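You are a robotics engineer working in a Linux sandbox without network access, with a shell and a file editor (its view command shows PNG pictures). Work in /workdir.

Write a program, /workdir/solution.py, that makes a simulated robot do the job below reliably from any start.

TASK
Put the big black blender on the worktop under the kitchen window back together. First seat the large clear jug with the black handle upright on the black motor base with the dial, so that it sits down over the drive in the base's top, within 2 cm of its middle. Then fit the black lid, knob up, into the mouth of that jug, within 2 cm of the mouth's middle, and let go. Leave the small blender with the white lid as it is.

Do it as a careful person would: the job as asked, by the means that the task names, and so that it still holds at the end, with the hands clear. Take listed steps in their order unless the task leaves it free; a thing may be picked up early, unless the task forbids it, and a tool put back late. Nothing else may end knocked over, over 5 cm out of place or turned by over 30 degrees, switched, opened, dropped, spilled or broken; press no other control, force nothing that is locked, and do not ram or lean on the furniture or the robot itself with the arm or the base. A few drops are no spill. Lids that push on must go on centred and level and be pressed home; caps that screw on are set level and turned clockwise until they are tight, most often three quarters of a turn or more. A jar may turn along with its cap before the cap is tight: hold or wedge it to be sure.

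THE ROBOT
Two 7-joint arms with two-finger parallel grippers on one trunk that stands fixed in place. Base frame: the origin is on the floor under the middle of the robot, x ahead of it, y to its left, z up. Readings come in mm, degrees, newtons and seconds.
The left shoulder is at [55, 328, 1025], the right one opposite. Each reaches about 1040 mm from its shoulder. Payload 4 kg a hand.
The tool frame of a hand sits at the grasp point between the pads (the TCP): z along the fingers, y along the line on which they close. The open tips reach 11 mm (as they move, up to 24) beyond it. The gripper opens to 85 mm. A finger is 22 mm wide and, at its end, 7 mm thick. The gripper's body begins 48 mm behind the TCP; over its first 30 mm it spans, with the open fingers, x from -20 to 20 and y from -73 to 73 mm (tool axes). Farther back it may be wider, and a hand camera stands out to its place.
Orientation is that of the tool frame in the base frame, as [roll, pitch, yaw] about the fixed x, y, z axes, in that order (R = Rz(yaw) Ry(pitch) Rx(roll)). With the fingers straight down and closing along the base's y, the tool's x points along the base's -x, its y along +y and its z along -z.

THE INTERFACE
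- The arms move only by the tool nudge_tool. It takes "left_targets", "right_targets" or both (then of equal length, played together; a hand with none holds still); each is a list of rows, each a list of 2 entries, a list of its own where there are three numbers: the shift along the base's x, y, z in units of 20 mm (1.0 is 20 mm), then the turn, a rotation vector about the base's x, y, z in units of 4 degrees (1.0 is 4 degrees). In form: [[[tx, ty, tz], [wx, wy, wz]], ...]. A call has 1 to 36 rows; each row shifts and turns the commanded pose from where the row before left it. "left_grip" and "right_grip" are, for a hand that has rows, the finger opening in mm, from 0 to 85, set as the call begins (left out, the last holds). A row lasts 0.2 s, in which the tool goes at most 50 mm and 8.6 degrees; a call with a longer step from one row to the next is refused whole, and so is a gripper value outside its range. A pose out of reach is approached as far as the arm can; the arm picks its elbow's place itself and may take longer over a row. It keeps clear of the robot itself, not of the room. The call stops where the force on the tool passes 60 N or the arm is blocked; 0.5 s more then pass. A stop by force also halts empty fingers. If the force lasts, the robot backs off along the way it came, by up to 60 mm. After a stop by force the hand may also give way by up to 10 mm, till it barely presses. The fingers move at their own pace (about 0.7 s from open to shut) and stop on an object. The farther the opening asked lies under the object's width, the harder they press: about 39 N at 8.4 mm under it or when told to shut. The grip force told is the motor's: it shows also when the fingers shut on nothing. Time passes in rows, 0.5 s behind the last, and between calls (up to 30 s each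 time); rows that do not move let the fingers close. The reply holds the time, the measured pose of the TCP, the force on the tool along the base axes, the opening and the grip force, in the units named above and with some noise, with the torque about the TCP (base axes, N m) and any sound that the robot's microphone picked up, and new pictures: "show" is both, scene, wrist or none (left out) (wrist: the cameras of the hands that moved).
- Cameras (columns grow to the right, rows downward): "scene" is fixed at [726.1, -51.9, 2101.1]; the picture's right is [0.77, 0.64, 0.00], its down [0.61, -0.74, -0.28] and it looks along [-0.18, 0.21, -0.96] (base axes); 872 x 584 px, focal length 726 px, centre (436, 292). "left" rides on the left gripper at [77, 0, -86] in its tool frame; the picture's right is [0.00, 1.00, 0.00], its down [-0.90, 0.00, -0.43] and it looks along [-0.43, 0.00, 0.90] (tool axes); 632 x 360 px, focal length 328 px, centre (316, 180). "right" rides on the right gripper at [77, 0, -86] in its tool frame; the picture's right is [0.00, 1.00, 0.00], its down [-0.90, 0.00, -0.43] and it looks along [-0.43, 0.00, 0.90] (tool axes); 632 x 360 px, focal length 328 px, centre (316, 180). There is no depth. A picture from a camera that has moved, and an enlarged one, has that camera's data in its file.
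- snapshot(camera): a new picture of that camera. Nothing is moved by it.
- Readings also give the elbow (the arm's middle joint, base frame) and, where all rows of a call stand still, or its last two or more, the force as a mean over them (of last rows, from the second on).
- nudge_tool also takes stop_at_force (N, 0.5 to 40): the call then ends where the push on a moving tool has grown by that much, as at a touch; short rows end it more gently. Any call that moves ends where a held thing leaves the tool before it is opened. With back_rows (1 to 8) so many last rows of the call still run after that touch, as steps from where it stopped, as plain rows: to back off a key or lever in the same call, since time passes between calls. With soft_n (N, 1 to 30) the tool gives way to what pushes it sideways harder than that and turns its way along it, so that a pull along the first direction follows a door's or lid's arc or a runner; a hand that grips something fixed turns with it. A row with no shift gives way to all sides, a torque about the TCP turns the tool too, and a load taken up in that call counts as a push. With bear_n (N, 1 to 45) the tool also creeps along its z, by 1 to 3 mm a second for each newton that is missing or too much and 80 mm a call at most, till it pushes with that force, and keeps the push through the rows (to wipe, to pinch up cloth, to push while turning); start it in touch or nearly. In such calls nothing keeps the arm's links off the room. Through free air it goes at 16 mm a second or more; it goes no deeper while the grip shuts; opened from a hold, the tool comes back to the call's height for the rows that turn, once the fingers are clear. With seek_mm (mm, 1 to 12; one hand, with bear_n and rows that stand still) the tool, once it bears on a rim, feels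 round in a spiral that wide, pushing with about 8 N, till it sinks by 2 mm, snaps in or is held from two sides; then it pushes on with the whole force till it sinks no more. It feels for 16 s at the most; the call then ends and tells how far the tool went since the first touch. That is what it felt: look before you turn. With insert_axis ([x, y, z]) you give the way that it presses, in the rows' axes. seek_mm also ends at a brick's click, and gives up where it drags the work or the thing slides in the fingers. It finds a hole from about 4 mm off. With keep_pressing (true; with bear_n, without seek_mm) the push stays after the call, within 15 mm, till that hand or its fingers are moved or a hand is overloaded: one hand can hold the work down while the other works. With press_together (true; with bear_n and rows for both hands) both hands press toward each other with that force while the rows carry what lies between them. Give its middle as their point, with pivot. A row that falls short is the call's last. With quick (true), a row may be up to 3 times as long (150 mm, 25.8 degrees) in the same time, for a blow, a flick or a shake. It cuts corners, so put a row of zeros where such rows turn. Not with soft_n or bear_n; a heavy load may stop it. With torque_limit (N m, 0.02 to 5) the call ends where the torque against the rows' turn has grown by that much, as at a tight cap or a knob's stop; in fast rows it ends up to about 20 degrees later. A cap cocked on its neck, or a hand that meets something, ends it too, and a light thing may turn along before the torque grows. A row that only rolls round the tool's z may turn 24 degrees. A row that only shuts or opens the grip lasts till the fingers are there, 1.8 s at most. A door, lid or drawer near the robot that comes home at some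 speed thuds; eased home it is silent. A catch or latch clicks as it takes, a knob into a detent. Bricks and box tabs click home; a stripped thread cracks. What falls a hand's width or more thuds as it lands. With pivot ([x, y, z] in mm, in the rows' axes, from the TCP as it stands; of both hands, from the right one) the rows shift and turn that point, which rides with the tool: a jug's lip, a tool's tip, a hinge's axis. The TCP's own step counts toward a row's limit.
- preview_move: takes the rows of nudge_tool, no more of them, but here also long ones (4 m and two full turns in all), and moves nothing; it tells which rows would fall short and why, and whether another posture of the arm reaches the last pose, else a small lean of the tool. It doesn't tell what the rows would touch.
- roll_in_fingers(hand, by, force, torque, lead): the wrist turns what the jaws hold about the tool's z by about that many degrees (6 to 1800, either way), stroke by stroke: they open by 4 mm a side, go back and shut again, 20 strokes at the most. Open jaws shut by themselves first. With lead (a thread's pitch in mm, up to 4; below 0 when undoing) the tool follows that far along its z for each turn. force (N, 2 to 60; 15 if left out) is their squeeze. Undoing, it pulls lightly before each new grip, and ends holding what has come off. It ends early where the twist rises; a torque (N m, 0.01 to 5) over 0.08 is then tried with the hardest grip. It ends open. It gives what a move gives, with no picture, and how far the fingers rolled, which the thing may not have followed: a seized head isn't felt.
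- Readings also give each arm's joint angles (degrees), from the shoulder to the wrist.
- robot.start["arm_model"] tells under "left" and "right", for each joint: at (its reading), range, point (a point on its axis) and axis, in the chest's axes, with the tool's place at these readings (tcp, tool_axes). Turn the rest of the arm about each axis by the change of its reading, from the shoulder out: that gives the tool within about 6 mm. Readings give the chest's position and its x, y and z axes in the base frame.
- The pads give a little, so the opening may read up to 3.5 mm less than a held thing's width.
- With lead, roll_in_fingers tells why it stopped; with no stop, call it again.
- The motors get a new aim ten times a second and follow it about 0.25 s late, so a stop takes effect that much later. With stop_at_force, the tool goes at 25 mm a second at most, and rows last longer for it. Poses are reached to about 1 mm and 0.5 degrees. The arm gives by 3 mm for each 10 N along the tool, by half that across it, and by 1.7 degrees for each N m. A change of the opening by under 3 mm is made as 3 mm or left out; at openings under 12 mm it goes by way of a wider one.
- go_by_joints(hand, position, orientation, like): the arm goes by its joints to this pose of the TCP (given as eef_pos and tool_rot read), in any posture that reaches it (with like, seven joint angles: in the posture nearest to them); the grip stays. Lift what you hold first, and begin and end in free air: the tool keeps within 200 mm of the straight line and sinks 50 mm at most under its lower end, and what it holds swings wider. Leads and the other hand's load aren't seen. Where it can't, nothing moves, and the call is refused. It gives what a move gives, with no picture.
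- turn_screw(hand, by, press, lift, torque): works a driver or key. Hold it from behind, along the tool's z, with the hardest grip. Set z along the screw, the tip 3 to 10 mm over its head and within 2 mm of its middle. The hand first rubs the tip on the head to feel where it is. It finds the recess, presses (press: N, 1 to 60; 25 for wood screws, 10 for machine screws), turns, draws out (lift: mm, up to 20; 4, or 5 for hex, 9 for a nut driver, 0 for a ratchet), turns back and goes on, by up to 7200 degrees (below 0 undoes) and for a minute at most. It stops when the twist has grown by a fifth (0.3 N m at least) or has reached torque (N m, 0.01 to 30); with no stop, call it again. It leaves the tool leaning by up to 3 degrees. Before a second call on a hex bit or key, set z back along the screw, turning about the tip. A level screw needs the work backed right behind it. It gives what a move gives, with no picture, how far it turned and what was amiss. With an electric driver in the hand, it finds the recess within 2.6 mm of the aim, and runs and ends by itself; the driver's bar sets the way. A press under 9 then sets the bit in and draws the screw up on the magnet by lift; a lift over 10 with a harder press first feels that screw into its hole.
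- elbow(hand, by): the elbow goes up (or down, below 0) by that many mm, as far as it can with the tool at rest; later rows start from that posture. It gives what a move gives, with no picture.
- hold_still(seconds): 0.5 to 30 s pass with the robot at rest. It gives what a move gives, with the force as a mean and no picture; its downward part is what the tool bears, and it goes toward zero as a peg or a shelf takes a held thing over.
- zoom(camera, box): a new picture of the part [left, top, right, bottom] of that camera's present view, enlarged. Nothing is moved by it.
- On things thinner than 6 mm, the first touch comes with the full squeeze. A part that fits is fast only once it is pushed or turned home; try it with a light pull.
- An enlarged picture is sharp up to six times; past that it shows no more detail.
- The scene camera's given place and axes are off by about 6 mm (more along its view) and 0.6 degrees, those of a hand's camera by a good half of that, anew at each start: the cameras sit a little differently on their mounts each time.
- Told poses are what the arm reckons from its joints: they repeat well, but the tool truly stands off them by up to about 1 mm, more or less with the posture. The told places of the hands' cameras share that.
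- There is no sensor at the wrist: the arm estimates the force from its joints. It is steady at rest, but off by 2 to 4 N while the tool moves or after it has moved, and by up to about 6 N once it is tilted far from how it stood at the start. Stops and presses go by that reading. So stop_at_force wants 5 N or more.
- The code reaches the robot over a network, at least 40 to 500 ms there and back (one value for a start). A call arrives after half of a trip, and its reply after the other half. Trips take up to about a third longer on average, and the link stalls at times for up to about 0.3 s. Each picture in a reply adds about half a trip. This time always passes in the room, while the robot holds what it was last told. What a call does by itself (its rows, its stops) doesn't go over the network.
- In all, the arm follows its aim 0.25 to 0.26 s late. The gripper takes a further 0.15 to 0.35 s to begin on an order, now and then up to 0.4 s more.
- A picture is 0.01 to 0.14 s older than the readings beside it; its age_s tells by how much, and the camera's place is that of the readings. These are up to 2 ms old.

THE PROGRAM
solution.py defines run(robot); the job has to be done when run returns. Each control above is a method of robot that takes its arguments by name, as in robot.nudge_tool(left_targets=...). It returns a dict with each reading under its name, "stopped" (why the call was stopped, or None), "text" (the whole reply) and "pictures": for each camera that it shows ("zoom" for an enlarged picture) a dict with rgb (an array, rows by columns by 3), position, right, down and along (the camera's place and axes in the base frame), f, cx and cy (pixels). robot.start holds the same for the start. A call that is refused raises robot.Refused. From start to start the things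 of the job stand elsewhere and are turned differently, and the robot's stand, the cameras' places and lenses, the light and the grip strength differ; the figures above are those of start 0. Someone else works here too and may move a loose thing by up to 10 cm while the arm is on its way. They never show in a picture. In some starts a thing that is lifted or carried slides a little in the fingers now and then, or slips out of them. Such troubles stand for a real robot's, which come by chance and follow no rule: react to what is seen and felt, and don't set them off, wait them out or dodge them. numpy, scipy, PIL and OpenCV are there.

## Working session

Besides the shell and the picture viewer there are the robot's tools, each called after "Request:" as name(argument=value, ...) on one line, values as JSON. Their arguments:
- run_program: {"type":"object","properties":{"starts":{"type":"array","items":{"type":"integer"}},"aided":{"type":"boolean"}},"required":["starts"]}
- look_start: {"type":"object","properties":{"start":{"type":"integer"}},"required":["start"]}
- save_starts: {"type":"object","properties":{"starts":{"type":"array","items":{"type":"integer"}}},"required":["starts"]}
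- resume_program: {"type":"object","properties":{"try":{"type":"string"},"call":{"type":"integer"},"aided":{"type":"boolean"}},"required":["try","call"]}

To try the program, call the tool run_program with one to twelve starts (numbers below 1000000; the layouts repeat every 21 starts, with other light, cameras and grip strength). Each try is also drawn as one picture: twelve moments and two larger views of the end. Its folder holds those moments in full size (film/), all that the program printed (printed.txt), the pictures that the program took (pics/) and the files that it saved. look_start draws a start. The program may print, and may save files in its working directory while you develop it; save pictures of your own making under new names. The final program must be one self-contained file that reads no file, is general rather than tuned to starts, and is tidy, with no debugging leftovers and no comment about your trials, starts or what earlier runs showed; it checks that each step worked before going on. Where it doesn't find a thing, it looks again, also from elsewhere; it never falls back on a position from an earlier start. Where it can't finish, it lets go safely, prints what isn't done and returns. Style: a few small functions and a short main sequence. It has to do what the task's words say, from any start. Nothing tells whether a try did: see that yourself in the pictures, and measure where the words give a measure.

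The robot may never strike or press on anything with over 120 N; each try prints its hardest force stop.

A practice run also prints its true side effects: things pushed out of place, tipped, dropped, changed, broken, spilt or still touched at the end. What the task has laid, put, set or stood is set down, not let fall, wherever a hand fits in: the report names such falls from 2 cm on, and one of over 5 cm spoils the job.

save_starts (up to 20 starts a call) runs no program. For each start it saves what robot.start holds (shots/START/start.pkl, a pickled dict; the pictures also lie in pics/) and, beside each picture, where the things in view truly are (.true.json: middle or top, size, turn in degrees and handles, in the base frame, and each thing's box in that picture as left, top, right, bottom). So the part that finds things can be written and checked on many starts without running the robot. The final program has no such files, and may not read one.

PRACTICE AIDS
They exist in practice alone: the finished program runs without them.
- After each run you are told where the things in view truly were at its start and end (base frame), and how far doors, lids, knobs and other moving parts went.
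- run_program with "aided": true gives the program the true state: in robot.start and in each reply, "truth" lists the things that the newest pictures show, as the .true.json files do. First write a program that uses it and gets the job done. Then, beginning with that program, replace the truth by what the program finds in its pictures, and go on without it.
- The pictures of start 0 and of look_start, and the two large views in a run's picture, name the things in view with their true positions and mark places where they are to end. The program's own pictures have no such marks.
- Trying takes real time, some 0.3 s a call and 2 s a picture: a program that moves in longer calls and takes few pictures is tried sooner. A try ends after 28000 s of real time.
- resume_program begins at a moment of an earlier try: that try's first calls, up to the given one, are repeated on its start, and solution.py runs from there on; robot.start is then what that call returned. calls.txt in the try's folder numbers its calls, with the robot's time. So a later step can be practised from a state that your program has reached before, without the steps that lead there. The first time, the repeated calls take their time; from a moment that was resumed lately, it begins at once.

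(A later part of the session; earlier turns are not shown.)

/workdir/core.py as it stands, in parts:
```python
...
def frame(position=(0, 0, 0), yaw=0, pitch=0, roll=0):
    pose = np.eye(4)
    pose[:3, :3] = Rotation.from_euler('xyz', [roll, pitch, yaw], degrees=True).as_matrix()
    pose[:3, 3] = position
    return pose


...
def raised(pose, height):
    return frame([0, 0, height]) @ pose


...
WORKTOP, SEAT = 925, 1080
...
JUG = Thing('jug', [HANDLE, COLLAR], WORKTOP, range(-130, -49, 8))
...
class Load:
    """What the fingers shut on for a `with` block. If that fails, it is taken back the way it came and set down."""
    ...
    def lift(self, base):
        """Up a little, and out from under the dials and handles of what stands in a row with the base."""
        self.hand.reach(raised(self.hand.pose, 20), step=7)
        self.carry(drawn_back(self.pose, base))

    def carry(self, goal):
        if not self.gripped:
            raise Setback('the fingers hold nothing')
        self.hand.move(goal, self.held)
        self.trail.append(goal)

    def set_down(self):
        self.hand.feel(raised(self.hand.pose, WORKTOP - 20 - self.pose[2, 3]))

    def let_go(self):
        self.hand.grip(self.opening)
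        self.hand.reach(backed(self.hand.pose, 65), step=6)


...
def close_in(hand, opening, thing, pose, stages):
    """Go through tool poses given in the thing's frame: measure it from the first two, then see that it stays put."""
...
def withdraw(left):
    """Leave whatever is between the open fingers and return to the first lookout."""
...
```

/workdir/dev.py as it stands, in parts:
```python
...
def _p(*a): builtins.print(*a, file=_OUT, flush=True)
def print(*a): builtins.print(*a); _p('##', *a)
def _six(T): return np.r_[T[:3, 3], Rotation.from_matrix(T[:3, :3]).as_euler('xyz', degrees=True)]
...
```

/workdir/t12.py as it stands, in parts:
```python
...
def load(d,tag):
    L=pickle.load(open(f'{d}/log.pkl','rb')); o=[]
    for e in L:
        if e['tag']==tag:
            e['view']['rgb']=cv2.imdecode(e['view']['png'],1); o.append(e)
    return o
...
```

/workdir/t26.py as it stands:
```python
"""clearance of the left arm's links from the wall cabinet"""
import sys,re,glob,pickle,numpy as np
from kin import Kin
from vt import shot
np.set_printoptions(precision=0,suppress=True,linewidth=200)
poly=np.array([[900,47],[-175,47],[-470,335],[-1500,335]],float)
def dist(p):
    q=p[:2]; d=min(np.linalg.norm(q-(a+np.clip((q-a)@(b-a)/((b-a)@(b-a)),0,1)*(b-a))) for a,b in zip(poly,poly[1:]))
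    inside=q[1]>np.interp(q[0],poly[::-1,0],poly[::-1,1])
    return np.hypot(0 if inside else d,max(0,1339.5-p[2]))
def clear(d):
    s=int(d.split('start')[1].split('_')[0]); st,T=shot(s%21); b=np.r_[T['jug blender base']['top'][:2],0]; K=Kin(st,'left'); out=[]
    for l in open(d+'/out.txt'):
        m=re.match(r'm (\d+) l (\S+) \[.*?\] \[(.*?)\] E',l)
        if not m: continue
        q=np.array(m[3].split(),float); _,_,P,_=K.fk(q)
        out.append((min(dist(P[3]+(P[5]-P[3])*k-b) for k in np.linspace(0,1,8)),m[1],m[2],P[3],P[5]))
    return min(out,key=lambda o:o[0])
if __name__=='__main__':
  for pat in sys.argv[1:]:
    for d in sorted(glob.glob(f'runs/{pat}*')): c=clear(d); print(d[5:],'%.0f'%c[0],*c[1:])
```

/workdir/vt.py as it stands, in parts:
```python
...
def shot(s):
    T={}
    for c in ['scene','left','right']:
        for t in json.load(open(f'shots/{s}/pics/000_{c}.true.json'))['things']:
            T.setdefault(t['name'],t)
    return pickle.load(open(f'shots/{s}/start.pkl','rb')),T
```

Request:
run_program(starts=[7,8,12,20], aided=true)

```text
start 7: the program ran to its end; ended at 315 s after 161 calls; force stops 0; side effects: none; picture: runs/029_start7/film.png
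truly, at the start (base frame, mm): blender jug middle [454.0, 132.0, 1043.0], turned -90.0 degrees; jug blender base top [680.0, 425.0, 1080.0], turned -90.0 degrees; blender lid middle [473.0, 445.0, 946.0], turned 68.0 degrees; jug blender jug mouth top [454.0, 159.0, 1152.0], turned -90.0 degrees; personal blender mix button middle [558.0, 250.0, 1000.0], slid to -0.0 (shut 0.0, open 2.0); blender cup middle [610.0, 250.0, 1138.0], turned -90.0 degrees; cup lid middle [610.0, 250.0, 1213.0], turned -90.0 degrees; jug blender speed dial middle [578.0, 425.0, 985.0], turned to 0.0 degrees (shut 0.0, open 120.0); jug blender paddle middle [454.0, 159.0, 943.0], turned to 0.0 degrees (shut 0.0, open 360.0); personal blender middle [610.0, 250.0, 1004.0], turned -90.0 degrees; air fryer left start button middle [564.0, 80.0, 1189.0], slid to -0.0 (shut 0.0, open 2.0); dishwasher tablet middle [251.0, 572.0, 937.0], turned 1.0 degrees; dishwasher tablet dish middle [268.0, 586.0, 935.0], turned 0.0 degrees; jug blender middle [680.0, 425.0, 1006.0], turned -90.0 degrees; air fryer heat dial middle [557.0, -45.0, 1189.0], turned to 0.0 degrees (shut 0.0, open 210.0); air fryer right basket middle [651.0, -141.0, 1002.0], slid to 0.0 (shut 0.0, open 200.0)
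truly, at the end (base frame, mm): blender jug middle [682.0, 400.0, 1198.0], turned -90.0 degrees; blender lid middle [681.0, 428.0, 1328.0], turned 1.0 degrees; jug blender jug mouth top [682.0, 428.0, 1307.0], turned -90.0 degrees; cup lid middle [610.0, 250.0, 1213.0], turned -90.0 degrees; blender cup middle [610.0, 250.0, 1138.0], turned -90.0 degrees; air fryer left start button middle [564.0, 80.0, 1189.0], slid to -0.0 (shut 0.0, open 2.0); paper towel roll middle [620.0, -600.0, 1073.0], turned -90.0 degrees; personal blender mix button middle [558.0, 250.0, 1000.0], slid to -0.0 (shut 0.0, open 2.0); jug blender paddle middle [682.0, 428.0, 1098.0], turned to -0.0 degrees (shut 0.0, open 360.0); jug blender speed dial middle [578.0, 425.0, 985.0], turned to 0.0 degrees (shut 0.0, open 120.0); air fryer right start button middle [564.0, -170.0, 1189.0], slid to -0.0 (shut 0.0, open 2.0); corner bowl cupboard door middle [322.0, 624.0, 1701.0], turned to 0.0 degrees (shut 0.0, open 105.0); dishwasher tablet middle [251.0, 572.0, 937.0], turned 1.0 degrees
truly, parts that move: personal blender mix button slides from 0 (shut) to 2 (open) mm: -0 at the start, -0 to -0 on the way, -0 at the end; jug blender speed dial turns from 0 (shut) to 120 (open) degrees: 0 at the start, 0 to 0 on the way, 0 at the end; jug blender paddle turns from 0 (shut) to 360 (open) degrees: 0 at the start, -0.1 to 0 on the way, -0 at the end; air fryer left start button slides from 0 (shut) to 2 (open) mm: -0 at the start, -0 to -0 on the way, -0 at the end; air fryer heat dial turns from 0 (shut) to 210 (open) degrees: 0 at the start, 0 to 0 on the way, 0 at the end; air fryer right basket slides from 0 (shut) to 200 (open) mm: 0 at the start, 0 to 0 on the way, 0 at the end; corner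 bowl cupboard door turns from 0 (shut) to 105 (open) degrees: 0 at the start, 0 to 0 on the way, 0 at the end; personal blender paddle turns from 0 (shut) to 360 (open) degrees: 0 at the start, 0 to 0 on the way, 0 at the end
Trying again: the lid had to be turned first.
Trying again: the left hand stopped in row 4 (left hand): the held thing left the tool; the commanded pose is now the measured one.
The jug is seated on its base and the lid is in its mouth.

start 8: the program ran to its end; ended at 257 s after 105 calls; force stops 0; side effects: none; picture: runs/029_start8/film.png
truly, at the start (base frame, mm): blender jug middle [488.0, -74.0, 1043.0], turned -90.0 degrees; jug blender base top [730.0, 425.0, 1080.0], turned -90.0 degrees; blender lid middle [492.0, 445.0, 946.0], turned 118.0 degrees; jug blender jug mouth top [488.0, -47.0, 1152.0], turned -90.0 degrees; personal blender mix button middle [608.0, 250.0, 1000.0], slid to -0.0 (shut 0.0, open 2.0); air fryer right start button middle [614.0, -170.0, 1189.0], slid to -0.0 (shut 0.0, open 2.0); blender cup middle [660.0, 250.0, 1138.0], turned -90.0 degrees; personal blender paddle middle [660.0, 250.0, 1093.0], turned to 0.0 degrees (shut 0.0, open 360.0); jug blender speed dial middle [628.0, 425.0, 985.0], turned to 0.0 degrees (shut 0.0, open 120.0); cup lid middle [660.0, 250.0, 1213.0], turned -90.0 degrees; dishwasher tablet middle [301.0, 572.0, 937.0], turned 1.0 degrees; dishwasher tablet dish middle [318.0, 586.0, 935.0], turned 0.0 degrees; personal blender middle [660.0, 250.0, 1004.0], turned -90.0 degrees; air fryer left start button middle [614.0, 80.0, 1189.0], slid to -0.0 (shut 0.0, open 2.0); jug blender paddle middle [488.0, -47.0, 943.0], turned to 0.0 degrees (shut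 0.0, open 360.0); air fryer heat dial middle [607.0, -45.0, 1189.0], turned to 0.0 degrees (shut 0.0, open 210.0)
truly, at the end (base frame, mm): blender jug middle [730.0, 399.0, 1198.0], turned -90.0 degrees; jug blender base top [730.0, 425.0, 1080.0], turned -90.0 degrees; blender lid middle [731.0, 428.0, 1328.0], turned 89.0 degrees; jug blender jug mouth top [730.0, 426.0, 1307.0], turned -90.0 degrees; cup lid middle [660.0, 250.0, 1213.0], turned -90.0 degrees; blender cup middle [660.0, 250.0, 1138.0], turned -90.0 degrees; personal blender paddle middle [660.0, 250.0, 1093.0], turned to 0.0 degrees (shut 0.0, open 360.0); air fryer left start button middle [614.0, 80.0, 1189.0], slid to -0.0 (shut 0.0, open 2.0); dishwasher tablet middle [301.0, 572.0, 937.0], turned 1.0 degrees; corner bowl cupboard door middle [372.0, 624.0, 1701.0], turned to 0.0 degrees (shut 0.0, open 105.0); dishwasher tablet dish middle [318.0, 586.0, 935.0], turned 0.0 degrees
truly, parts that move: personal blender mix button slides from 0 (shut) to 2 (open) mm: -0 at the start, -0 to -0 on the way, -0 at the end; air fryer right start button slides from 0 (shut) to 2 (open) mm: -0 at the start, -0 to -0 on the way, -0 at the end; personal blender paddle turns from 0 (shut) to 360 (open) degrees: 0 at the start, 0 to 0 on the way, 0 at the end; jug blender speed dial turns from 0 (shut) to 120 (open) degrees: 0 at the start, 0 to 0 on the way, 0 at the end; air fryer left start button slides from 0 (shut) to 2 (open) mm: -0 at the start, -0 to -0 on the way, -0 at the end; jug blender paddle turns from 0 (shut) to 360 (open) degrees: 0 at the start, 0 to 0 on the way, 0 at the end; air fryer heat dial turns from 0 (shut) to 210 (open) degrees: 0 at the start, 0 to 0 on the way,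 0 at the end; air fryer right basket slides from 0 (shut) to 200 (open) mm: 0 at the start, 0 to 0 on the way, 0 at the end
The jug is seated on its base and the lid is in its mouth.

start 12: the program ran to its end; ended at 248 s after 105 calls; force stops 0; side effects: none; picture: runs/029_start12/film.png
truly, at the start (base frame, mm): blender jug middle [509.0, 163.0, 1043.0], turned -90.0 degrees; jug blender base top [780.0, 425.0, 1080.0], turned -90.0 degrees; blender lid middle [536.0, 425.0, 946.0], turned -172.0 degrees; jug blender jug mouth top [509.0, 190.0, 1152.0], turned -90.0 degrees; jug blender paddle middle [509.0, 190.0, 943.0], turned to 0.0 degrees (shut 0.0, open 360.0); dishwasher tablet middle [351.0, 572.0, 937.0], turned 1.0 degrees; dishwasher tablet dish middle [368.0, 586.0, 935.0], turned 0.0 degrees; personal blender mix button middle [658.0, 250.0, 1000.0], slid to -0.0 (shut 0.0, open 2.0); blender cup middle [710.0, 250.0, 1138.0], turned -90.0 degrees; jug blender speed dial middle [678.0, 425.0, 985.0], turned to 0.0 degrees (shut 0.0, open 120.0); personal blender paddle middle [710.0, 250.0, 1093.0], turned to 0.0 degrees (shut 0.0, open 360.0); cup lid middle [710.0, 250.0, 1213.0], turned -90.0 degrees; personal blender middle [710.0, 250.0, 1004.0], turned -90.0 degrees; air fryer left start button middle [664.0, 80.0, 1189.0], slid to -0.0 (shut 0.0, open 2.0); air fryer heat dial middle [657.0, -45.0, 1189.0], turned to 0.0 degrees (shut 0.0, open 210.0); strawberry middle [576.0, 644.0, 944.0], turned -88.0 degrees
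truly, at the end (base frame, mm): blender jug middle [780.0, 398.0, 1198.0], turned -90.0 degrees; blender lid middle [776.0, 422.0, 1328.0], turned -179.0 degrees; jug blender jug mouth top [780.0, 426.0, 1307.0], turned -90.0 degrees; cup lid middle [710.0, 250.0, 1213.0], turned -90.0 degrees; dishwasher tablet middle [351.0, 572.0, 937.0], turned 1.0 degrees
truly, parts that move: jug blender paddle turns from 0 (shut) to 360 (open) degrees: 0 at the start, 0 to 0 on the way, 0 at the end; personal blender mix button slides from 0 (shut) to 2 (open) mm: -0 at the start, -0 to -0 on the way, -0 at the end; jug blender speed dial turns from 0 (shut) to 120 (open) degrees: 0 at the start, 0 to 0 on the way, 0 at the end; personal blender paddle turns from 0 (shut) to 360 (open) degrees: 0 at the start, 0 to 0 on the way, 0 at the end; air fryer left start button slides from 0 (shut) to 2 (open) mm: -0 at the start, -0 to -0 on the way, -0 at the end; air fryer heat dial turns from 0 (shut) to 210 (open) degrees: 0 at the start, 0 to 0 on the way, 0 at the end; air fryer right basket slides from 0 (shut) to 200 (open) mm: 0 at the start, 0 to 0 on the way, 0 at the end; air fryer left basket slides from 0 (shut) to 200 (open) mm: 0 at the start, 0 to 0 on the way, 0 at the end
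The jug is seated on its base and the lid is in its mouth.

start 20: the program ran to its end; ended at 317 s after 158 calls; force stops 0; side effects: none; picture: runs/029_start20/film.png
truly, at the start (base frame, mm): blender jug middle [474.0, 96.0, 1043.0], turned -90.0 degrees; jug blender base top [730.0, 425.0, 1080.0], turned -90.0 degrees; blender lid middle [505.0, 480.0, 946.0], turned 77.0 degrees; jug blender jug mouth top [474.0, 123.0, 1152.0], turned -90.0 degrees; personal blender mix button middle [608.0, 250.0, 1000.0], slid to -0.0 (shut 0.0, open 2.0); blender cup middle [660.0, 250.0, 1138.0], turned -90.0 degrees; jug blender paddle middle [474.0, 123.0, 943.0], turned to 0.0 degrees (shut 0.0, open 360.0); jug blender speed dial middle [628.0, 425.0, 985.0], turned to 0.0 degrees (shut 0.0, open 120.0); cup lid middle [660.0, 250.0, 1213.0], turned -90.0 degrees; dishwasher tablet middle [301.0, 572.0, 937.0], turned 1.0 degrees; dishwasher tablet dish middle [318.0, 586.0, 935.0], turned 0.0 degrees; personal blender middle [660.0, 250.0, 1004.0], turned -90.0 degrees; air fryer left start button middle [614.0, 80.0, 1189.0], slid to -0.0 (shut 0.0, open 2.0); air fryer heat dial middle [607.0, -45.0, 1189.0], turned to 0.0 degrees (shut 0.0, open 210.0); jug blender middle [730.0, 425.0, 1006.0], turned -90.0 degrees; strawberry middle [526.0, 644.0, 944.0], turned -88.0 degrees
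truly, at the end (base frame, mm): blender jug middle [729.0, 398.0, 1198.0], turned -92.0 degrees; jug blender base top [730.0, 425.0, 1080.0], turned -90.0 degrees; blender lid middle [729.0, 427.0, 1328.0], turned 89.0 degrees; jug blender jug mouth top [730.0, 426.0, 1307.0], turned -92.0 degrees; cup lid middle [660.0, 250.0, 1213.0], turned -90.0 degrees; blender cup middle [660.0, 250.0, 1138.0], turned -90.0 degrees; air fryer left start button middle [614.0, 80.0, 1189.0], slid to -0.0 (shut 0.0, open 2.0); dishwasher tablet middle [301.0, 572.0, 937.0], turned 1.0 degrees; corner bowl cupboard door middle [372.0, 624.0, 1701.0], turned to 0.0 degrees (shut 0.0, open 105.0); dishwasher tablet dish middle [318.0, 586.0, 935.0], turned 0.0 degrees
truly, parts that move: personal blender mix button slides from 0 (shut) to 2 (open) mm: -0 at the start, -0 to -0 on the way, -0 at the end; jug blender paddle turns from 0 (shut) to 360 (open) degrees: 0 at the start, 0 to 0 on the way, -0 at the end; jug blender speed dial turns from 0 (shut) to 120 (open) degrees: 0 at the start, 0 to 0 on the way, 0 at the end; air fryer left start button slides from 0 (shut) to 2 (open) mm: -0 at the start, -0 to -0 on the way, -0 at the end; air fryer heat dial turns from 0 (shut) to 210 (open) degrees: 0 at the start, 0 to 0 on the way, 0 at the end; air fryer right basket slides from 0 (shut) to 200 (open) mm: 0 at the start, 0 to 0 on the way, 0 at the end; corner bowl cupboard door turns from 0 (shut) to 105 (open) degrees: 0 at the start, 0 to 0 on the way, 0 at the end; personal blender paddle turns from 0 (shut) to 360 (open) degrees: 0 at the start, 0 to 0 on the way, 0 at the end
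Trying again: the lid had to be turned first.
Trying again: the left hand stopped in row 5 (left hand): the held thing left the tool; the commanded pose is now the measured one.
The jug is seated on its base and the lid is in its mouth.
```

```bash
cd /workdir && python3 sm.py 029 && python3 t26.py 029 && cp core.py core_v2d.py
```

```text
029_start12 search:mot 0.87/1.1/0.5 search:jug 0.70/3.2/1.7 close_in:jug 0.78/1.1/0.5 place_jug:mot 0.73/1.8/0.2 watch_jug:jug 0.84/3.8/3.9 look_at_m:jug 0.78/2.0/1.3 search:lid 1.00/0.9/0.0 close_in:lid 0.98/1.0/0.1 watch_lid:lid 0.98/0.8/0.4 look_at_m:lid 0.90/0.7/0.8
   elbow maxy get_ready [  21  460 1423] maxx press_home [ 287  207 1358] minz close_in [ 181  -47 1168] |q| [155  69 127 133 158 117 155]
029_start20 search:mot 0.81/1.4/0.2 search:jug 0.71/1.8/0.2 close_in:jug 0.81/0.7/0.3 place_jug:mot 0.75/1.1/0.0 watch_jug:jug 0.79/1.8/5.3 look_at_m:jug 0.80/1.3/1.5 search:lid 0.97/1.1/1.6 close_in:lid 0.87/1.1/0.4 watch_lid:lid 0.94/0.9/0.9 look_at_m:lid 0.87/1.6/1.0
   elbow maxy place_jug [ 152  573 1356] maxx fetch_lid [ 262  194 1368] minz close_in [ 215    2 1238] |q| [168  59 171 128 176 117 151]
    ## Trying again: the lid had to be turned first.
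    m 234 l fetch_lid [ 503 479 1072] F [0 2 0] w23 STOP stopped in row 5 (left hand): the held thing left the tool; the commanded pos
    ## Trying again: the left hand stopped in row 5 (left hand): the held thing left the tool; the commanded pose 
029_start7 search:mot 0.86/2.3/0.1 search:jug 0.66/2.2/0.9 close_in:jug 0.83/1.0/0.3 place_jug:mot 0.74/1.9/0.2 watch_jug:jug 0.84/2.8/0.8 look_at_m:jug 0.78/0.9/0.5 search:lid 1.00/1.9/0.3 close_in:lid 0.97/1.0/0.2 watch_lid:lid 0.98/2.1/0.5 look_at_m:lid 0.92/1.2/0.0
   elbow maxy withdraw [-205  415 1340] maxx press_home [ 228  207 1391] minz close_in [ 154  -13 1250] |q| [148  57 119 136 150 117 152]
    ## Trying again: the lid had to be turned first.
    m 234 l fetch_lid [ 450 377 1178] F [1 1 1] w0 STOP stopped in row 4 (left hand): the held thing left the tool; the commanded pose
    !! heard: thud
    ## Trying again: the left hand stopped in row 4 (left hand): the held thing left the tool; the commanded pose 
029_start8 search:mot 0.82/0.8/0.1 search:jug 0.78/0.8/0.1 close_in:jug 0.72/1.1/0.7 place_jug:mot 0.70/1.0/0.2 watch_jug:jug 0.84/3.1/3.2 look_at_m:jug 0.82/1.3/1.0 search:lid 0.92/0.7/0.3 close_in:lid 0.94/0.5/0.1 watch_lid:lid 0.99/0.9/0.4 look_at_m:lid 0.90/0.4/0.4
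   elbow maxy place_jug [  40  545 1386] maxx press_home [ 261  216 1377] minz close_in [ 187  -12 1235] |q| [154  59 175 123 107 118 151]
    !! left hand out of reach, approached as far as the arm can: row 16 (row 16: joint 3, 6 at its end (1 is at th
029_start12 211 119 centre_jug [ 192.  379. 1421.] [ 475.  311. 1302.]
029_start20 183 69 place_jug [ 151.  577. 1354.] [ 188.  274. 1434.]
029_start7 208 109 centre_jug [  96.  336. 1444.] [ 383.  304. 1321.]
029_start8 199 123 centre_jug [ 200.  113. 1357.] [ 425.  326. 1303.]
```

```bash
cd /workdir && cat t26.py; grep -n -B8 -A6 '!! left' runs/029_start8/out.txt | cut -c1-260; grep -n 'place_jug\|elbow' runs/029_start20/out.txt | cut -c1-200
```

```text
"""clearance of the left arm's links from the wall cabinet"""
import sys,re,glob,pickle,numpy as np
from kin import Kin
from vt import shot
np.set_printoptions(precision=0,suppress=True,linewidth=200)
poly=np.array([[900,47],[-175,47],[-470,335],[-1500,335]],float)
def dist(p):
    q=p[:2]; d=min(np.linalg.norm(q-(a+np.clip((q-a)@(b-a)/((b-a)@(b-a)),0,1)*(b-a))) for a,b in zip(poly,poly[1:]))
    inside=q[1]>np.interp(q[0],poly[::-1,0],poly[::-1,1])
    return np.hypot(0 if inside else d,max(0,1339.5-p[2]))
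def clear(d):
    s=int(d.split('start')[1].split('_')[0]); st,T=shot(s%21); b=np.r_[T['jug blender base']['top'][:2],0]; K=Kin(st,'left'); out=[]
    for l in open(d+'/out.txt'):
        m=re.match(r'm (\d+) l (\S+) \[.*?\] \[(.*?)\] E',l)
        if not m: continue
        q=np.array(m[3].split(),float); _,_,P,_=K.fk(q)
        out.append((min(dist(P[3]+(P[5]-P[3])*k-b) for k in np.linspace(0,1,8)),m[1],m[2],P[3],P[5]))
    return min(out,key=lambda o:o[0])
if __name__=='__main__':
  for pat in sys.argv[1:]:
    for d in sorted(glob.glob(f'runs/{pat}*')): c=clear(d); print(d[5:],'%.0f'%c[0],*c[1:])
47-m 137 l let_go [ 670  336 1292] [ 72  35 107 117  42 -45  34] E [ 147  101 1367] F [-2 -1 -2] w37 
48-see 18 watch_jug jug sup 0.85 true [ 730  426 1080] y-90 t0 err [ 1.4 -0.   1.3] y-0.2 t0.6
49-m 140 r park [ 535  361 1089] [ -93  -62 -139   77  -55  -41   10] E [  65   43 1221] F [2 0 0] w0 
50-m 144 r park [ 330   51 1149] [ -64   -2 -141  139  -56  -52   32] E [  36 -319 1445] F [ 3  0 -2] w0 
51-m 152 r park [ 279 -481 1280] [  1 -50  31 113  -9  54  35] E [-259 -343 1299] F [ 2 -1 -2] w0 
52-m 154 l withdraw [ 625  334 1292] [ 82  33 117 123  45 -46  35] E [ 105   98 1373] F [-3  0 -2] w37 
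53-m 155 l withdraw [ 625  334 1299] [ 84  33 118 122  46 -45  34] E [ 100  101 1376] F [-2  0 -2] w37 
54-m 160 l withdraw [ 372  375 1326] [  62   42  175  105  107 -118  -90] E [ 207   91 1339] F [-2 -1  1] w85 
55:!! left hand out of reach, approached as far as the arm can: row 16 (row 16: joint 3, 6 at its end (1 is at the shoulder); short by 10.0 mm and 3.0 degrees)
56-m 175 l withdraw [ 330  380 1330] [  4 -40  10 102   0  60   7] E [-210  355 1347] F [-2 -2  0] w85 
57-m 176 r park [ 280 -480 1280] [  0 -50  30 113  -9  54  35] E [-259 -338 1299] F [ 0 -3 -2] w0 
58-m 179 l look_at_mouth [ 582  317 1370] [-88 -20 -89  77  29  53 -53] E [  44  181 1418] F [-1  0 -1] w85 
59-see 19 look_at_mouth jug sup 0.85 true [ 730  426 1080] y-90 t0 err [ 1.3  0.7 -0.1] y-0.8 t0.0
60-m 184 l find [ 330  380 1330] [  3 -40  10 102  -1  60   8] E [-209  349 1348] F [-1  0  0] w85 
61-see 20 search lid sup 0.92 true [492 445 925] y118 t0 err [-0.6  0.7  0. ] y0.3 t0.0
26:m 65 l place_jug [ 478   36 1337] [ -61  -12 -119  103   91   61  -10] E [   1  254 1435] F [ 3 -1 -6] w20 
27:m 69 l place_jug [ 495  297 1442] [ -66   39 -147  109  111   87   26] E [ 152  573 1356] F [ 2 -1 -4] w20 
28:elbow clock: 71.0
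29:m 71 l place_jug [ 496  297 1441] [-115   26 -157  109   97   49   18] E [ -34  491 1402] F [ 1  0 -7] w19 
30:m 74 l place_jug [ 771  299 1443] [-143  -17 -135   76  102   -2  -12] E [ 150  242 1427] F [ 0 -1 -5] w19 
31:elbow clock: 74.9
32:m 75 l place_jug [ 771  299 1442] [-140  -18 -130   76  102   -3  -13] E [ 151  234 1425] F [ 3 -2 -5] w19 
33:m 78 l place_jug [ 771  301 1330] [-168  -15 -171   94  157   22  -59] E [ 167  289 1430] F [ 0  0 -4] w19 
34:m 85 r place_jug [ 330   50 1152] [-21 -22 -82 138 -38 -32   6] E [ -96 -281 1413] F [0 4 3] w0 
35:m 92 r place_jug [ 576  384 1096] [ -99  -64 -142   67  -56  -38   16] E [ 105   47 1207] F [0 1 4] w0 
36:see 11 place_jug motor base sup 0.75 true [ 730  425 1080] y-90 t0 err [-1.1 -0.4 -0.2] y-0.0 t0.0
```

```bash
cd /workdir && cat vt.py | head -30; python3 - <<'E'
from vt import shot
for s in range(21):
    st,T=shot(s)
    print(s,[round(v) for v in T['jug blender base']['top'][:2]],[round(v) for v in T['jug blender jug mouth']['top'][:2]],[round(v) for v in T['blender lid']['centre'][:2]],T['blender lid']['yaw'])
E
```

```text
import json,cv2,numpy as np
from lib import project
def load(path):
    c=json.load(open(path+'.json')); c={k:(np.array(v) if isinstance(v,list) else v) for k,v in c.items()}
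    c['rgb']=cv2.imread(path+'.png')[:,:,::-1].copy(); return c
def rect(c,O,U,V,half=(100,100),res=0.25,grid=10,gamma=0.6):
    a=np.arange(-half[0],half[0],res); b=np.arange(-half[1],half[1],res)
    A,B=np.meshgrid(a,b); P=np.array(O,float)+A[...,None]*np.array(U)+B[...,None]*np.array(V)
    uv=project(c,P).astype(np.float32)-0.5
    im=cv2.remap(c['rgb'],uv[...,0],uv[...,1],cv2.INTER_CUBIC)[:,:,::-1]
    im=(255*(im/255.)**gamma).astype(np.uint8).copy()
    if grid:
        for x in range(-int(half[0]//grid)*grid,int(half[0]),grid):
            for y in range(-int(half[1]//grid)*grid,int(half[1]),grid):
                cv2.circle(im,(int((x+half[0])/res),int((y+half[1])/res)),2 if (x%50==0 and y%50==0) else 1,(0,0,255) if (x%50==0 or y%50==0) else (0,255,0),-1)
    return im
def ray(c,u,v):
    d=c['along']+c['right']*(u-c['cx'])/c['f']+c['down']*(v-c['cy'])/c['f']; return d/np.linalg.norm(d)
def onz(c,u,v,z):
    d=ray(c,u,v); return c['position']+d*(z-c['position'][2])/d[2]
def tri(obs):
    A=np.zeros((3,3));b=np.zeros(3)
    for c,u,v in obs:
        d=ray(c,u,v);M=np.eye(3)-np.outer(d,d);A+=M;b+=M@c['position']
    P=np.linalg.solve(A,b)
    return P,[np.round(project(c,P)-[u,v],1).tolist() for c,u,v in obs]
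import pickle
def shot(s):
    T={}
    for c in ['scene','left','right']:
0 [780, 425] [513, 101] [529, 376] -122.0
1 [780, 475] [564, 275] [591, 467] -6.0
2 [680, 425] [436, 298] [450, 488] 89.0
3 [780, 425] [507, 98] [506, 408] -89.0
4 [830, 425] [544, 20] [584, 303] 13.0
5 [830, 425] [548, -78] [566, 333] -68.0
6 [830, 425] [567, -62] [566, 214] -118.0
7 [680, 425] [454, 159] [473, 445] 68.0
8 [730, 425] [488, -47] [492, 445] 118.0
9 [730, 475] [476, 69] [545, 466] -96.0
10 [730, 425] [516, 175] [508, 449] 128.0
11 [730, 525] [517, 58] [472, 504] -166.0
12 [780, 425] [509, 190] [536, 425] -172.0
13 [780, 425] [546, 152] [545, 467] -36.0
14 [730, 425] [474, -76] [481, 346] 51.0
15 [830, 425] [553, -34] [596, 420] 110.0
16 [780, 425] [546, -78] [605, 440] 92.0
17 [830, 425] [561, -8] [597, 366] 69.0
18 [730, 425] [470, -36] [500, 286] -169.0
19 [780, 475] [568, 324] [563, 526] 99.0
20 [730, 425] [474, 123] [505, 480] 77.0
```

```bash
cd /workdir && cat > hackA.py <<'E'

_ph = plan_handle; _sj = shift_jug; _N = [0]
def plan_handle(hand, jug, way):
    _N[0] += 1
    r = None if _N[0] == 1 else _ph(hand, jug, way)
    _p('## plan', hand.side, _six(jug), None if r is None else _six(r[-1]))
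    return r
def shift_jug(left, right, jug, base):
    if _N[0] > 1: return _sj(left, right, jug, base)
    withdraw(left)
    spot = frame([base[0, 3] - 262, -172, WORKTOP + 20], -76)
    stages = plan_handle(right, jug, [raised(spot, 180), spot])
    with Load(right, close_in(right, 36, JUG, jug, stages)) as load:
        load.lift(base)
        for goal in (raised(load.pose, 180), raised(spot, 180), raised(spot, 15)):
            load.carry(goal)
        load.set_down()
        load.let_go()
def place_lid(left, jug): pass
E
cat core.py dev.py hackA.py > solution.py
```

```text
(no output)
```

Request:
run_program(starts=[5,14], aided=true)

```text
start 5: the program ran to its end; ended at 213 s after 90 calls; force stops 0; side effects: none; picture: runs/030_start5/film.png
truly, at the start (base frame, mm): blender jug middle [548.0, -105.0, 1043.0], turned -90.0 degrees; jug blender base top [830.0, 425.0, 1080.0], turned -90.0 degrees; blender lid middle [566.0, 333.0, 946.0], turned -68.0 degrees; jug blender jug mouth top [548.0, -78.0, 1152.0], turned -90.0 degrees; dishwasher tablet middle [401.0, 572.0, 937.0], turned 1.0 degrees; dishwasher tablet dish middle [418.0, 586.0, 935.0], turned 0.0 degrees; jug blender paddle middle [548.0, -78.0, 943.0], turned to 0.0 degrees (shut 0.0, open 360.0); air fryer right start button middle [714.0, -170.0, 1189.0], slid to -0.0 (shut 0.0, open 2.0); jug blender speed dial middle [728.0, 425.0, 985.0], turned to 0.0 degrees (shut 0.0, open 120.0); blender cup middle [760.0, 250.0, 1138.0], turned -90.0 degrees; cup lid middle [760.0, 250.0, 1213.0], turned -90.0 degrees; personal blender middle [760.0, 250.0, 1004.0], turned -90.0 degrees; strawberry middle [626.0, 644.0, 944.0], turned -88.0 degrees; air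 fryer heat dial middle [707.0, -45.0, 1189.0], turned to 0.0 degrees (shut 0.0, open 210.0)
truly, at the end (base frame, mm): blender jug middle [831.0, 400.0, 1198.0], turned -92.0 degrees; blender lid middle [566.0, 333.0, 946.0], turned -68.0 degrees; jug blender jug mouth top [832.0, 427.0, 1307.0], turned -92.0 degrees; dishwasher tablet middle [401.0, 572.0, 937.0], turned 1.0 degrees
truly, parts that move: jug blender paddle turns from 0 (shut) to 360 (open) degrees: 0 at the start, 0 to 0.4 on the way, 0.2 at the end; air fryer right start button slides from 0 (shut) to 2 (open) mm: -0 at the start, -0 to -0 on the way, -0 at the end; jug blender speed dial turns from 0 (shut) to 120 (open) degrees: 0 at the start, 0 to 0 on the way, 0 at the end; air fryer heat dial turns from 0 (shut) to 210 (open) degrees: 0 at the start, 0 to 0 on the way, 0 at the end; air fryer left start button slides from 0 (shut) to 2 (open) mm: -0 at the start, -0 to -0 on the way, -0 at the end; air fryer right basket slides from 0 (shut) to 200 (open) mm: 0 at the start, 0 to 0 on the way, 0 at the end; air fryer left basket slides from 0 (shut) to 200 (open) mm: 0 at the start, 0 to 0 on the way, 0 at the end; kitchen top drawer slides from 0 (shut) to 390 (open) mm: 0 at the start, 0 to 0 on the way, 0 at the end
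Trying again: the jug is not where it was expected.
The jug is seated on its base and the lid is in its mouth.

start 14: the program ran to its end; ended at 314 s after 168 calls; force stops 0; side effects: blender jug tipped; blender jug is still touched; picture: runs/030_start14/film.png
truly, at the start (base frame, mm): blender jug middle [474.0, -103.0, 1043.0], turned -90.0 degrees; jug blender base top [730.0, 425.0, 1080.0], turned -90.0 degrees; blender lid middle [481.0, 346.0, 946.0], turned 51.0 degrees; jug blender jug mouth top [474.0, -76.0, 1152.0], turned -90.0 degrees; blender cup middle [660.0, 250.0, 1138.0], turned -90.0 degrees; personal blender paddle middle [660.0, 250.0, 1093.0], turned to 0.0 degrees (shut 0.0, open 360.0); personal blender mix button middle [608.0, 250.0, 1000.0], slid to -0.0 (shut 0.0, open 2.0); cup lid middle [660.0, 250.0, 1213.0], turned -90.0 degrees; jug blender speed dial middle [628.0, 425.0, 985.0], turned to 0.0 degrees (shut 0.0, open 120.0); personal blender middle [660.0, 250.0, 1004.0], turned -90.0 degrees; jug blender middle [730.0, 425.0, 1006.0], turned -90.0 degrees; air fryer left start button middle [614.0, 80.0, 1189.0], slid to -0.0 (shut 0.0, open 2.0); air fryer right start button middle [614.0, -170.0, 1189.0], slid to -0.0 (shut 0.0, open 2.0); jug blender paddle middle [474.0, -76.0, 943.0], turned to 0.0 degrees (shut 0.0, open 360.0); dishwasher tablet middle [301.0, 572.0, 937.0], turned 1.0 degrees; strawberry middle [567.0, 643.0, 944.0], turned -93.0 degrees
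truly, at the end (base frame, mm): blender jug middle [299.0, -574.0, 1211.0], turned -80.0 degrees; jug blender base top [730.0, 425.0, 1080.0], turned -90.0 degrees; blender lid middle [481.0, 346.0, 946.0], turned 51.0 degrees; jug blender jug mouth top [296.0, -462.0, 1197.0], turned -80.0 degrees; jug blender paddle middle [301.0, -670.0, 1173.0], turned to 0.5 degrees (shut 0.0, open 360.0); cup lid middle [660.0, 250.0, 1213.0], turned -90.0 degrees; blender cup middle [660.0, 250.0, 1138.0], turned -90.0 degrees; personal blender paddle middle [660.0, 250.0, 1093.0], turned to 0.0 degrees (shut 0.0, open 360.0); air fryer left start button middle [614.0, 80.0, 1189.0], slid to -0.0 (shut 0.0, open 2.0); corner bowl cupboard door middle [372.0, 624.0, 1701.0], turned to 0.0 degrees (shut 0.0, open 105.0); dishwasher tablet dish middle [318.0, 586.0, 935.0], turned 0.0 degrees
truly, parts that move: personal blender paddle turns from 0 (shut) to 360 (open) degrees: 0 at the start, 0 to 0 on the way, 0 at the end; personal blender mix button slides from 0 (shut) to 2 (open) mm: -0 at the start, -0 to -0 on the way, -0 at the end; jug blender speed dial turns from 0 (shut) to 120 (open) degrees: 0 at the start, 0 to 0 on the way, 0 at the end; air fryer left start button slides from 0 (shut) to 2 (open) mm: -0 at the start, -0 to -0 on the way, -0 at the end; air fryer right start button slides from 0 (shut) to 2 (open) mm: -0 at the start, -0 to -0 on the way, -0 at the end; jug blender paddle turns from 0 (shut) to 360 (open) degrees: 0 at the start, -0.3 to 0.7 on the way, 0.5 at the end; air fryer heat dial turns from 0 (shut) to 210 (open) degrees: 0 at the start, 0 to 0 on the way, 0 at the end; air fryer right basket slides from 0 (shut) to 200 (open) mm: 0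 at the start, 0 to 0 on the way, 0 at the end
Trying again: the jug had to be shifted first.
Trying again: the jug had to be shifted first.
Trying again: the jug is not to be seen.
Trying again: the jug is not to be seen.
Trying again: the jug is not to be seen.
Not done: the jug is not on its base and the lid is not on the jug (the jug is not to be seen).
```

```bash
cd /workdir && cut -c1-220 runs/030_start14/out.txt | head -90; grep -n '##' runs/030_start5/out.txt | cut -c1-200
```

```text
calib [ 3.5  0.2 -0.5  0.1  0.2  0.4] sup 0.96
m 7 l get_ready [ 270  336 1259] [ 113   18  147   77  -11  117 -150] E [  23  202 1424] F [-1 -2  0] w85 
m 18 l get_ready [ 330  380 1330] [  4 -40  10 102   0  60   7] E [-209  352 1347] F [ 0 -1 -2] w85 
calib [-1.   3.3  7.7 -0.  -0.1 -0. ] sup 0.89
m 24 r get_ready [ 270 -335 1259] [ 70 -19  40  77  14 117 155] E [  20 -460 1423] F [ 0 -2  0] w85 
m 32 r get_ready [ 280 -480 1280] [  5 -52  30 113  -3  53  29] E [-267 -364 1287] F [ 0 -1 -2] w85 
m 33 l find [ 330  380 1330] [  4 -40  10 102   0  60   7] E [-209  355 1347] F [ 1 -2 -1] w85 
see 2 search motor base sup 0.84 true [ 730  425 1080] y-90 t0 err [0.4 1.5 0. ] y0.1 t0.0
m 37 l find [ 340  131 1319] [-13 -30 -34  90  -4  67 -17] E [-152  289 1386] F [-1  0  1] w85 
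see 3 search jug sup 0.80 true [474 -76 925] y-90 t0 err [0.7 0.6 0. ] y-0.0 t0.0
## plan left [474.7 -75.4 925.    0.    0.  -90. ] None
m 43 l withdraw [ 330  380 1329] [  4 -40  10 102   0  60   8] E [-209  352 1348] F [-1 -2  0] w85 
m 44 l withdraw [ 330  380 1331] [  3 -40  10 102   0  60   8] E [-208  351 1348] F [-1 -1 -1] w85 
## plan right [474.7 -75.4 925.    0.    0.  -90. ] [  87.4    3.8  210.7 -104.9   13.6    4.9]
m 52 r close_in [ 354 -197 1283] [-42 -41 -16 106 -45  71 -70] E [-150 -149 1341] F [ 1 -1 -1] w37 
see 4 close_in jug sup 0.85 true [474 -76 925] y-90 t0 err [-0.4  2.1  0. ] y0.8 t0.0
m 55 r close_in [ 369 -189 1230] [-41 -45 -19 120 -53  58 -62] E [-170 -138 1320] F [-1 -2 -2] w37 
see 5 close_in jug sup 0.88 true [474 -76 925] y-90 t0 err [-0.2  2.   0. ] y0.7 t0.1
m 58 r close_in [ 386 -181 1182] [-40 -47 -26 132 -65  42 -52] E [-182 -138 1310] F [-1 -1 -2] w37 
see 6 close_in jug sup 0.90 true [474 -76 925] y-90 t0 err [0.1 1.8 0.1] y0.7 t0.1
m 62 r close_in [ 410 -175 1161] [-40 -45 -36 139 -89  29 -33] E [-173 -143 1321] F [-2 -2 -2] w37 
see 7 close_in jug sup 0.86 true [474 -76 925] y-90 t0 err [0.2 1.6 0.2] y0.7 t0.2
m 66 r close_in [ 433 -168 1150] [ -53  -48  -45  143 -113   35  -14] E [-137  -83 1303] F [-2 -2 -2] w37 
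see 8 close_in jug sup 0.82 true [474 -76 925] y-90 t0 err [-0.1  1.3  0.8] y0.5 t0.2
m 70 r close_in [ 458 -165 1142] [ -57  -44  -54  143 -129   34   -1] E [-107  -89 1327] F [-1 -2 -2] w37 
see 9 close_in jug sup 0.74 true [474 -76 925] y-90 t0 err [-0.2  1.5  1.1] y0.5 t0.2
m 74 r close_in [ 479 -162 1137] [ -61  -40  -61  141 -138   32    8] E [ -81  -95 1344] F [-1 -2 -1] w37 
see 10 close_in jug sup 0.81 true [474 -76 925] y-90 t0 err [-0.6  0.9  1.4] y0.3 t0.1
m 79 r lift [ 479 -162 1157] [ -56  -38  -57  138 -134   26    6] E [ -95 -119 1354] F [-1  0 -7] w19 
m 83 r shift_jug [ 479 -161 1336] [  12  -21  -19  110 -132  -25   18] E [ -87 -367 1417] F [ 0 -1 -8] w20 
m 84 r shift_jug [ 494 -255 1336] [  58  -33   32  113 -145  -21   57] E [ -54 -525 1380] F [-2  0 -7] w20 
m 87 r shift_jug [ 495 -257 1169] [  48  -22   45  140 -142   19   59] E [ -35 -448 1417] F [-2 -2 -7] w20 
m 90 r set_down [ 494 -256 1141] [  48  -16   51  145 -139   30   58] E [ -10 -420 1430] F [-1 -2 -5] w20 STOP stopped in row 13 (right hand): the force on the tool changed by as much as was asked; the
m 96 r let_go [ 436 -281 1158] [-50 -19 -10 145 -97  61  20] E [ -32 -230 1423] F [-2 -2 -2] w37 
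## Trying again: the jug had to be shifted first.
m 97 l withdraw [ 330  380 1329] [  3 -40  10 102   0  60   8] E [-208  351 1348] F [ 0 -1  1] w85 
m 98 l withdraw [ 330  380 1330] [  3 -40  10 102   0  60   8] E [-208  351 1348] F [ 0 -1  0] w85 
m 100 r park [ 395 -297 1169] [-64 -24  -5 145 -83  76  16] E [ -20 -181 1410] F [-1 -2 -1] w37 
m 104 r park [ 279 -481 1280] [-56 -28  28 113 -52  83  84] E [ -55 -172 1397] F [ 0 -1 -2] w37 
m 105 l find [ 330  380 1330] [  3 -40  10 102   0  60   8] E [-210  351 1347] F [ 0 -1  0] w85 
see 11 search motor base sup 0.86 true [ 730  425 1080] y-90 t0 err [0.2 1.7 0. ] y-0.1 t0.0
m 110 l find [ 340  130 1320] [-13 -30 -34  89  -4  67 -17] E [-151  286 1386] F [-1  0  1] w85 
see 12 search jug sup 0.92 true [ 464 -179  925] y-76 t0 err [0.8 1.2 0. ] y-0.2 t0.0
## plan left [ 464.8 -177.8  925.     0.    -0.   -76.2] None
m 118 l withdraw [ 329  380 1330] [  4 -40  10 102   0  60   7] E [-209  354 1348] F [-2 -3 -2] w85 
m 120 l withdraw [ 330  380 1330] [  4 -40  10 102   0  60   7] E [-209  353 1348] F [-2 -3 -2] w85 
## plan left [ 464.8 -177.8  925.     0.    -0.   -76.2] None
## plan right [ 464.8 -177.8  925.     0.    -0.   -76.2] [  87.4    3.8  210.7 -104.9   13.6    4.9]
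m 131 r close_in [ 376 -326 1285] [-73 -22 -11 102 -58  97 -27] E [   7 -178 1414] F [-1  0 -1] w37 
see 13 close_in jug sup 0.86 true [ 464 -179  925] y-76 t0 err [0.3 2.3 0. ] y0.5 t0.1
m 134 r close_in [ 390 -313 1230] [-73 -24 -12 117 -64  88 -15] E [   2 -165 1407] F [-1 -1 -1] w37 
see 14 close_in jug sup 0.89 true [ 464 -179  925] y-76 t0 err [0.7 2.1 0.1] y0.4 t0.1
m 137 r close_in [ 404 -301 1180] [-73 -24 -15 130 -72  80  -2] E [   3 -167 1409] F [ 0 -1 -1] w37 
see 15 close_in jug sup 0.90 true [ 464 -179  925] y-76 t0 err [0.7 1.6 0.2] y0.4 t0.2
m 141 r close_in [ 427 -290 1162] [-71 -22 -20 138 -84  73   9] E [   3 -180 1414] F [-2 -2 -2] w37 
see 16 close_in jug sup 0.83 true [ 464 -179  925] y-76 t0 err [0.7 1.3 0.4] y0.3 t0.2
m 145 r close_in [ 448 -279 1148] [-71 -18 -28 144 -98  68  22] E [  11 -209 1425] F [-2 -1 -2] w37 
see 17 close_in jug sup 0.82 true [ 464 -179  925] y-76 t0 err [0.5 1.1 0.8] y0.2 t0.2
m 149 r close_in [ 471 -269 1142] [ -70  -14  -36  144 -107   62   27] E [  18 -235 1433] F [-2 -1 -2] w37 
see 18 close_in jug sup 0.68 true [ 464 -179  925] y-76 t0 err [0.5 1.  1.1] y0.3 t0.2
m 153 r close_in [ 490 -260 1138] [ -69  -10  -42  143 -114   56   31] E [  25 -260 1438] F [-2 -2 -2] w37 
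see 19 close_in jug sup 0.86 true [ 464 -179  925] y-76 t0 err [0.  0.5 1.3] y-0.0 t0.1
m 158 r lift [ 490 -262 1157] [ -70  -15  -40  140 -108   58   22] E [  16 -229 1431] F [ -1  -3 -10] w22 
m 161 r shift_jug [ 490 -262 1338] [-67 -25 -25 111 -83  68 -23] E [ -17 -165 1404] F [-2 -2 -7] w20 
m 165 r shift_jug [ 476 -106 1336] [-54 -44 -42 106 -63  37 -71] E [-119  -97 1326] F [-2 -2 -8] w20 
m 168 r shift_jug [ 474 -106 1171] [-32 -18 -67 131 -59 -21 -71] E [ -62 -265 1422] F [-1  0 -8] w20 
m 171 r set_down [ 473 -107 1145] [-39 -12 -80 135 -55 -32 -76] E [ -21 -278 1435] F [-1 -1 -7] w19 STOP stopped in row 12 (right hand): the force on the tool changed by as much as was asked; the
m 176 r let_go [ 412 -116 1161] [-21 -30 -58 138 -65 -16 -71] E [-144 -261 1386] F [-1 -1 -6] w37 
## Trying again: the jug had to be shifted first.
m 177 l withdraw [ 330  380 1330] [  4 -40  10 102   0  60   7] E [-208  353 1348] F [ 0  0 -1] w85 
m 178 l withdraw [ 330  380 1330] [  4 -40  10 102   0  60   7] E [-208  353 1348] F [ 0  0 -1] w85 
m 180 r park [ 369 -123 1172] [-27 -52 -46 138 -71  12 -66] E [-239 -185 1283] F [ 0  0 -6] w37 
m 185 r park [ 279 -480 1280] [ 14 -56  27 113  10  54  14] E [-273 -421 1266] F [-1 -1 -7] w38 
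m 186 l find [ 330  380 1330] [  4 -40  10 102   0  60   7] E [-209  354 1347] F [ 0 -1  0] w85 
see 20 search motor base sup 0.81 true [ 730  425 1080] y-90 t0 err [0.6 1.7 0. ] y0.0 t0.0
m 191 l find [ 340  130 1320] [-12 -30 -34  90  -4  67 -17] E [-152  289 1386] F [-1 -1 -1] w85 
see 21 search jug sup 0.19 true [ 315 -522 1116] y-108 t83 err [ 240.8  458.4 -191.5] y-34.4 t0.0
m 195 l find [ 330  251 1330] [-23 -31 -28  85   2  80 -22] E [-144  252 1385] F [ 1 -3  1] w85 
see 22 search jug sup 0.14 true [ 315 -522 1116] y-108 t83 err [ 137.   935.8 -191.5] y-15.7 t0.0
m 200 l find [ 361   -1 1320] [-25 -22 -58  81  -4  62 -20] E [ -89  271 1414] F [-2  1  0] w85 
see 23 search jug sup 0.21 true [ 315 -522 1116] y-108 t83 err [  19.7  567.  -191.5] y42.9 t0.0
m 207 l find [ 321  472 1320] [ 21 -34  40  87  -6  79  36] E [-154  418 1376] F [-2 -3 -1] w85 
see 24 search jug sup 0.14 true [ 315 -521 1116] y-108 t83 err [ 258.   773.6 -191.5] y39.8 t0.0
m 211 l find [ 331  380 1329] [ -4 -39   9 102  -6  60  14] E [-205  319 1352] F [ 0 -3  0] w85 
see 25 search jug sup 0.17 true [ 313 -521 1116] y-107 t83 err [ 298.9  865.2 -191.3] y-10.4 t0.0
## Trying again: the jug is not to be seen.
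m 214 l withdraw [ 330  380 1331] [ -3 -39   9 102  -6  61  14] E [-205  320 1351] F [ 0 -3  0] w85 
m 216 l withdraw [ 330  380 1330] [  3 -40  10 102   0  60   8] E [-209  349 1348] F [ 0 -4  0] w85 
m 217 r park [ 280 -480 1280] [ 14 -56  26 113  10  53  15] E [-274 -422 1263] F [ 0 -1 -8] w38 
m 218 l find [ 331  380 1331] [  3 -40  10 102  -1  60   8] E [-209  349 1348] F [ 0 -3  0] w85 
11:## plan left [551.9 -79.7 925.1   0.    0.  -90.3] None
14:## plan right [551.9 -79.7 925.1   0.    0.  -90.3] [ 87.5   3.9 211.2 -96.9  12.9   5.1]
21:## Trying again: the jug is not where it was expected.
30:## plan left [ 576.2 -143.8  925.     0.     0.   -90.7] [ 87.7   4.  211.8 -88.9  12.3   5.1]
84:## The jug is seated on its base and the lid is in its mouth.
```

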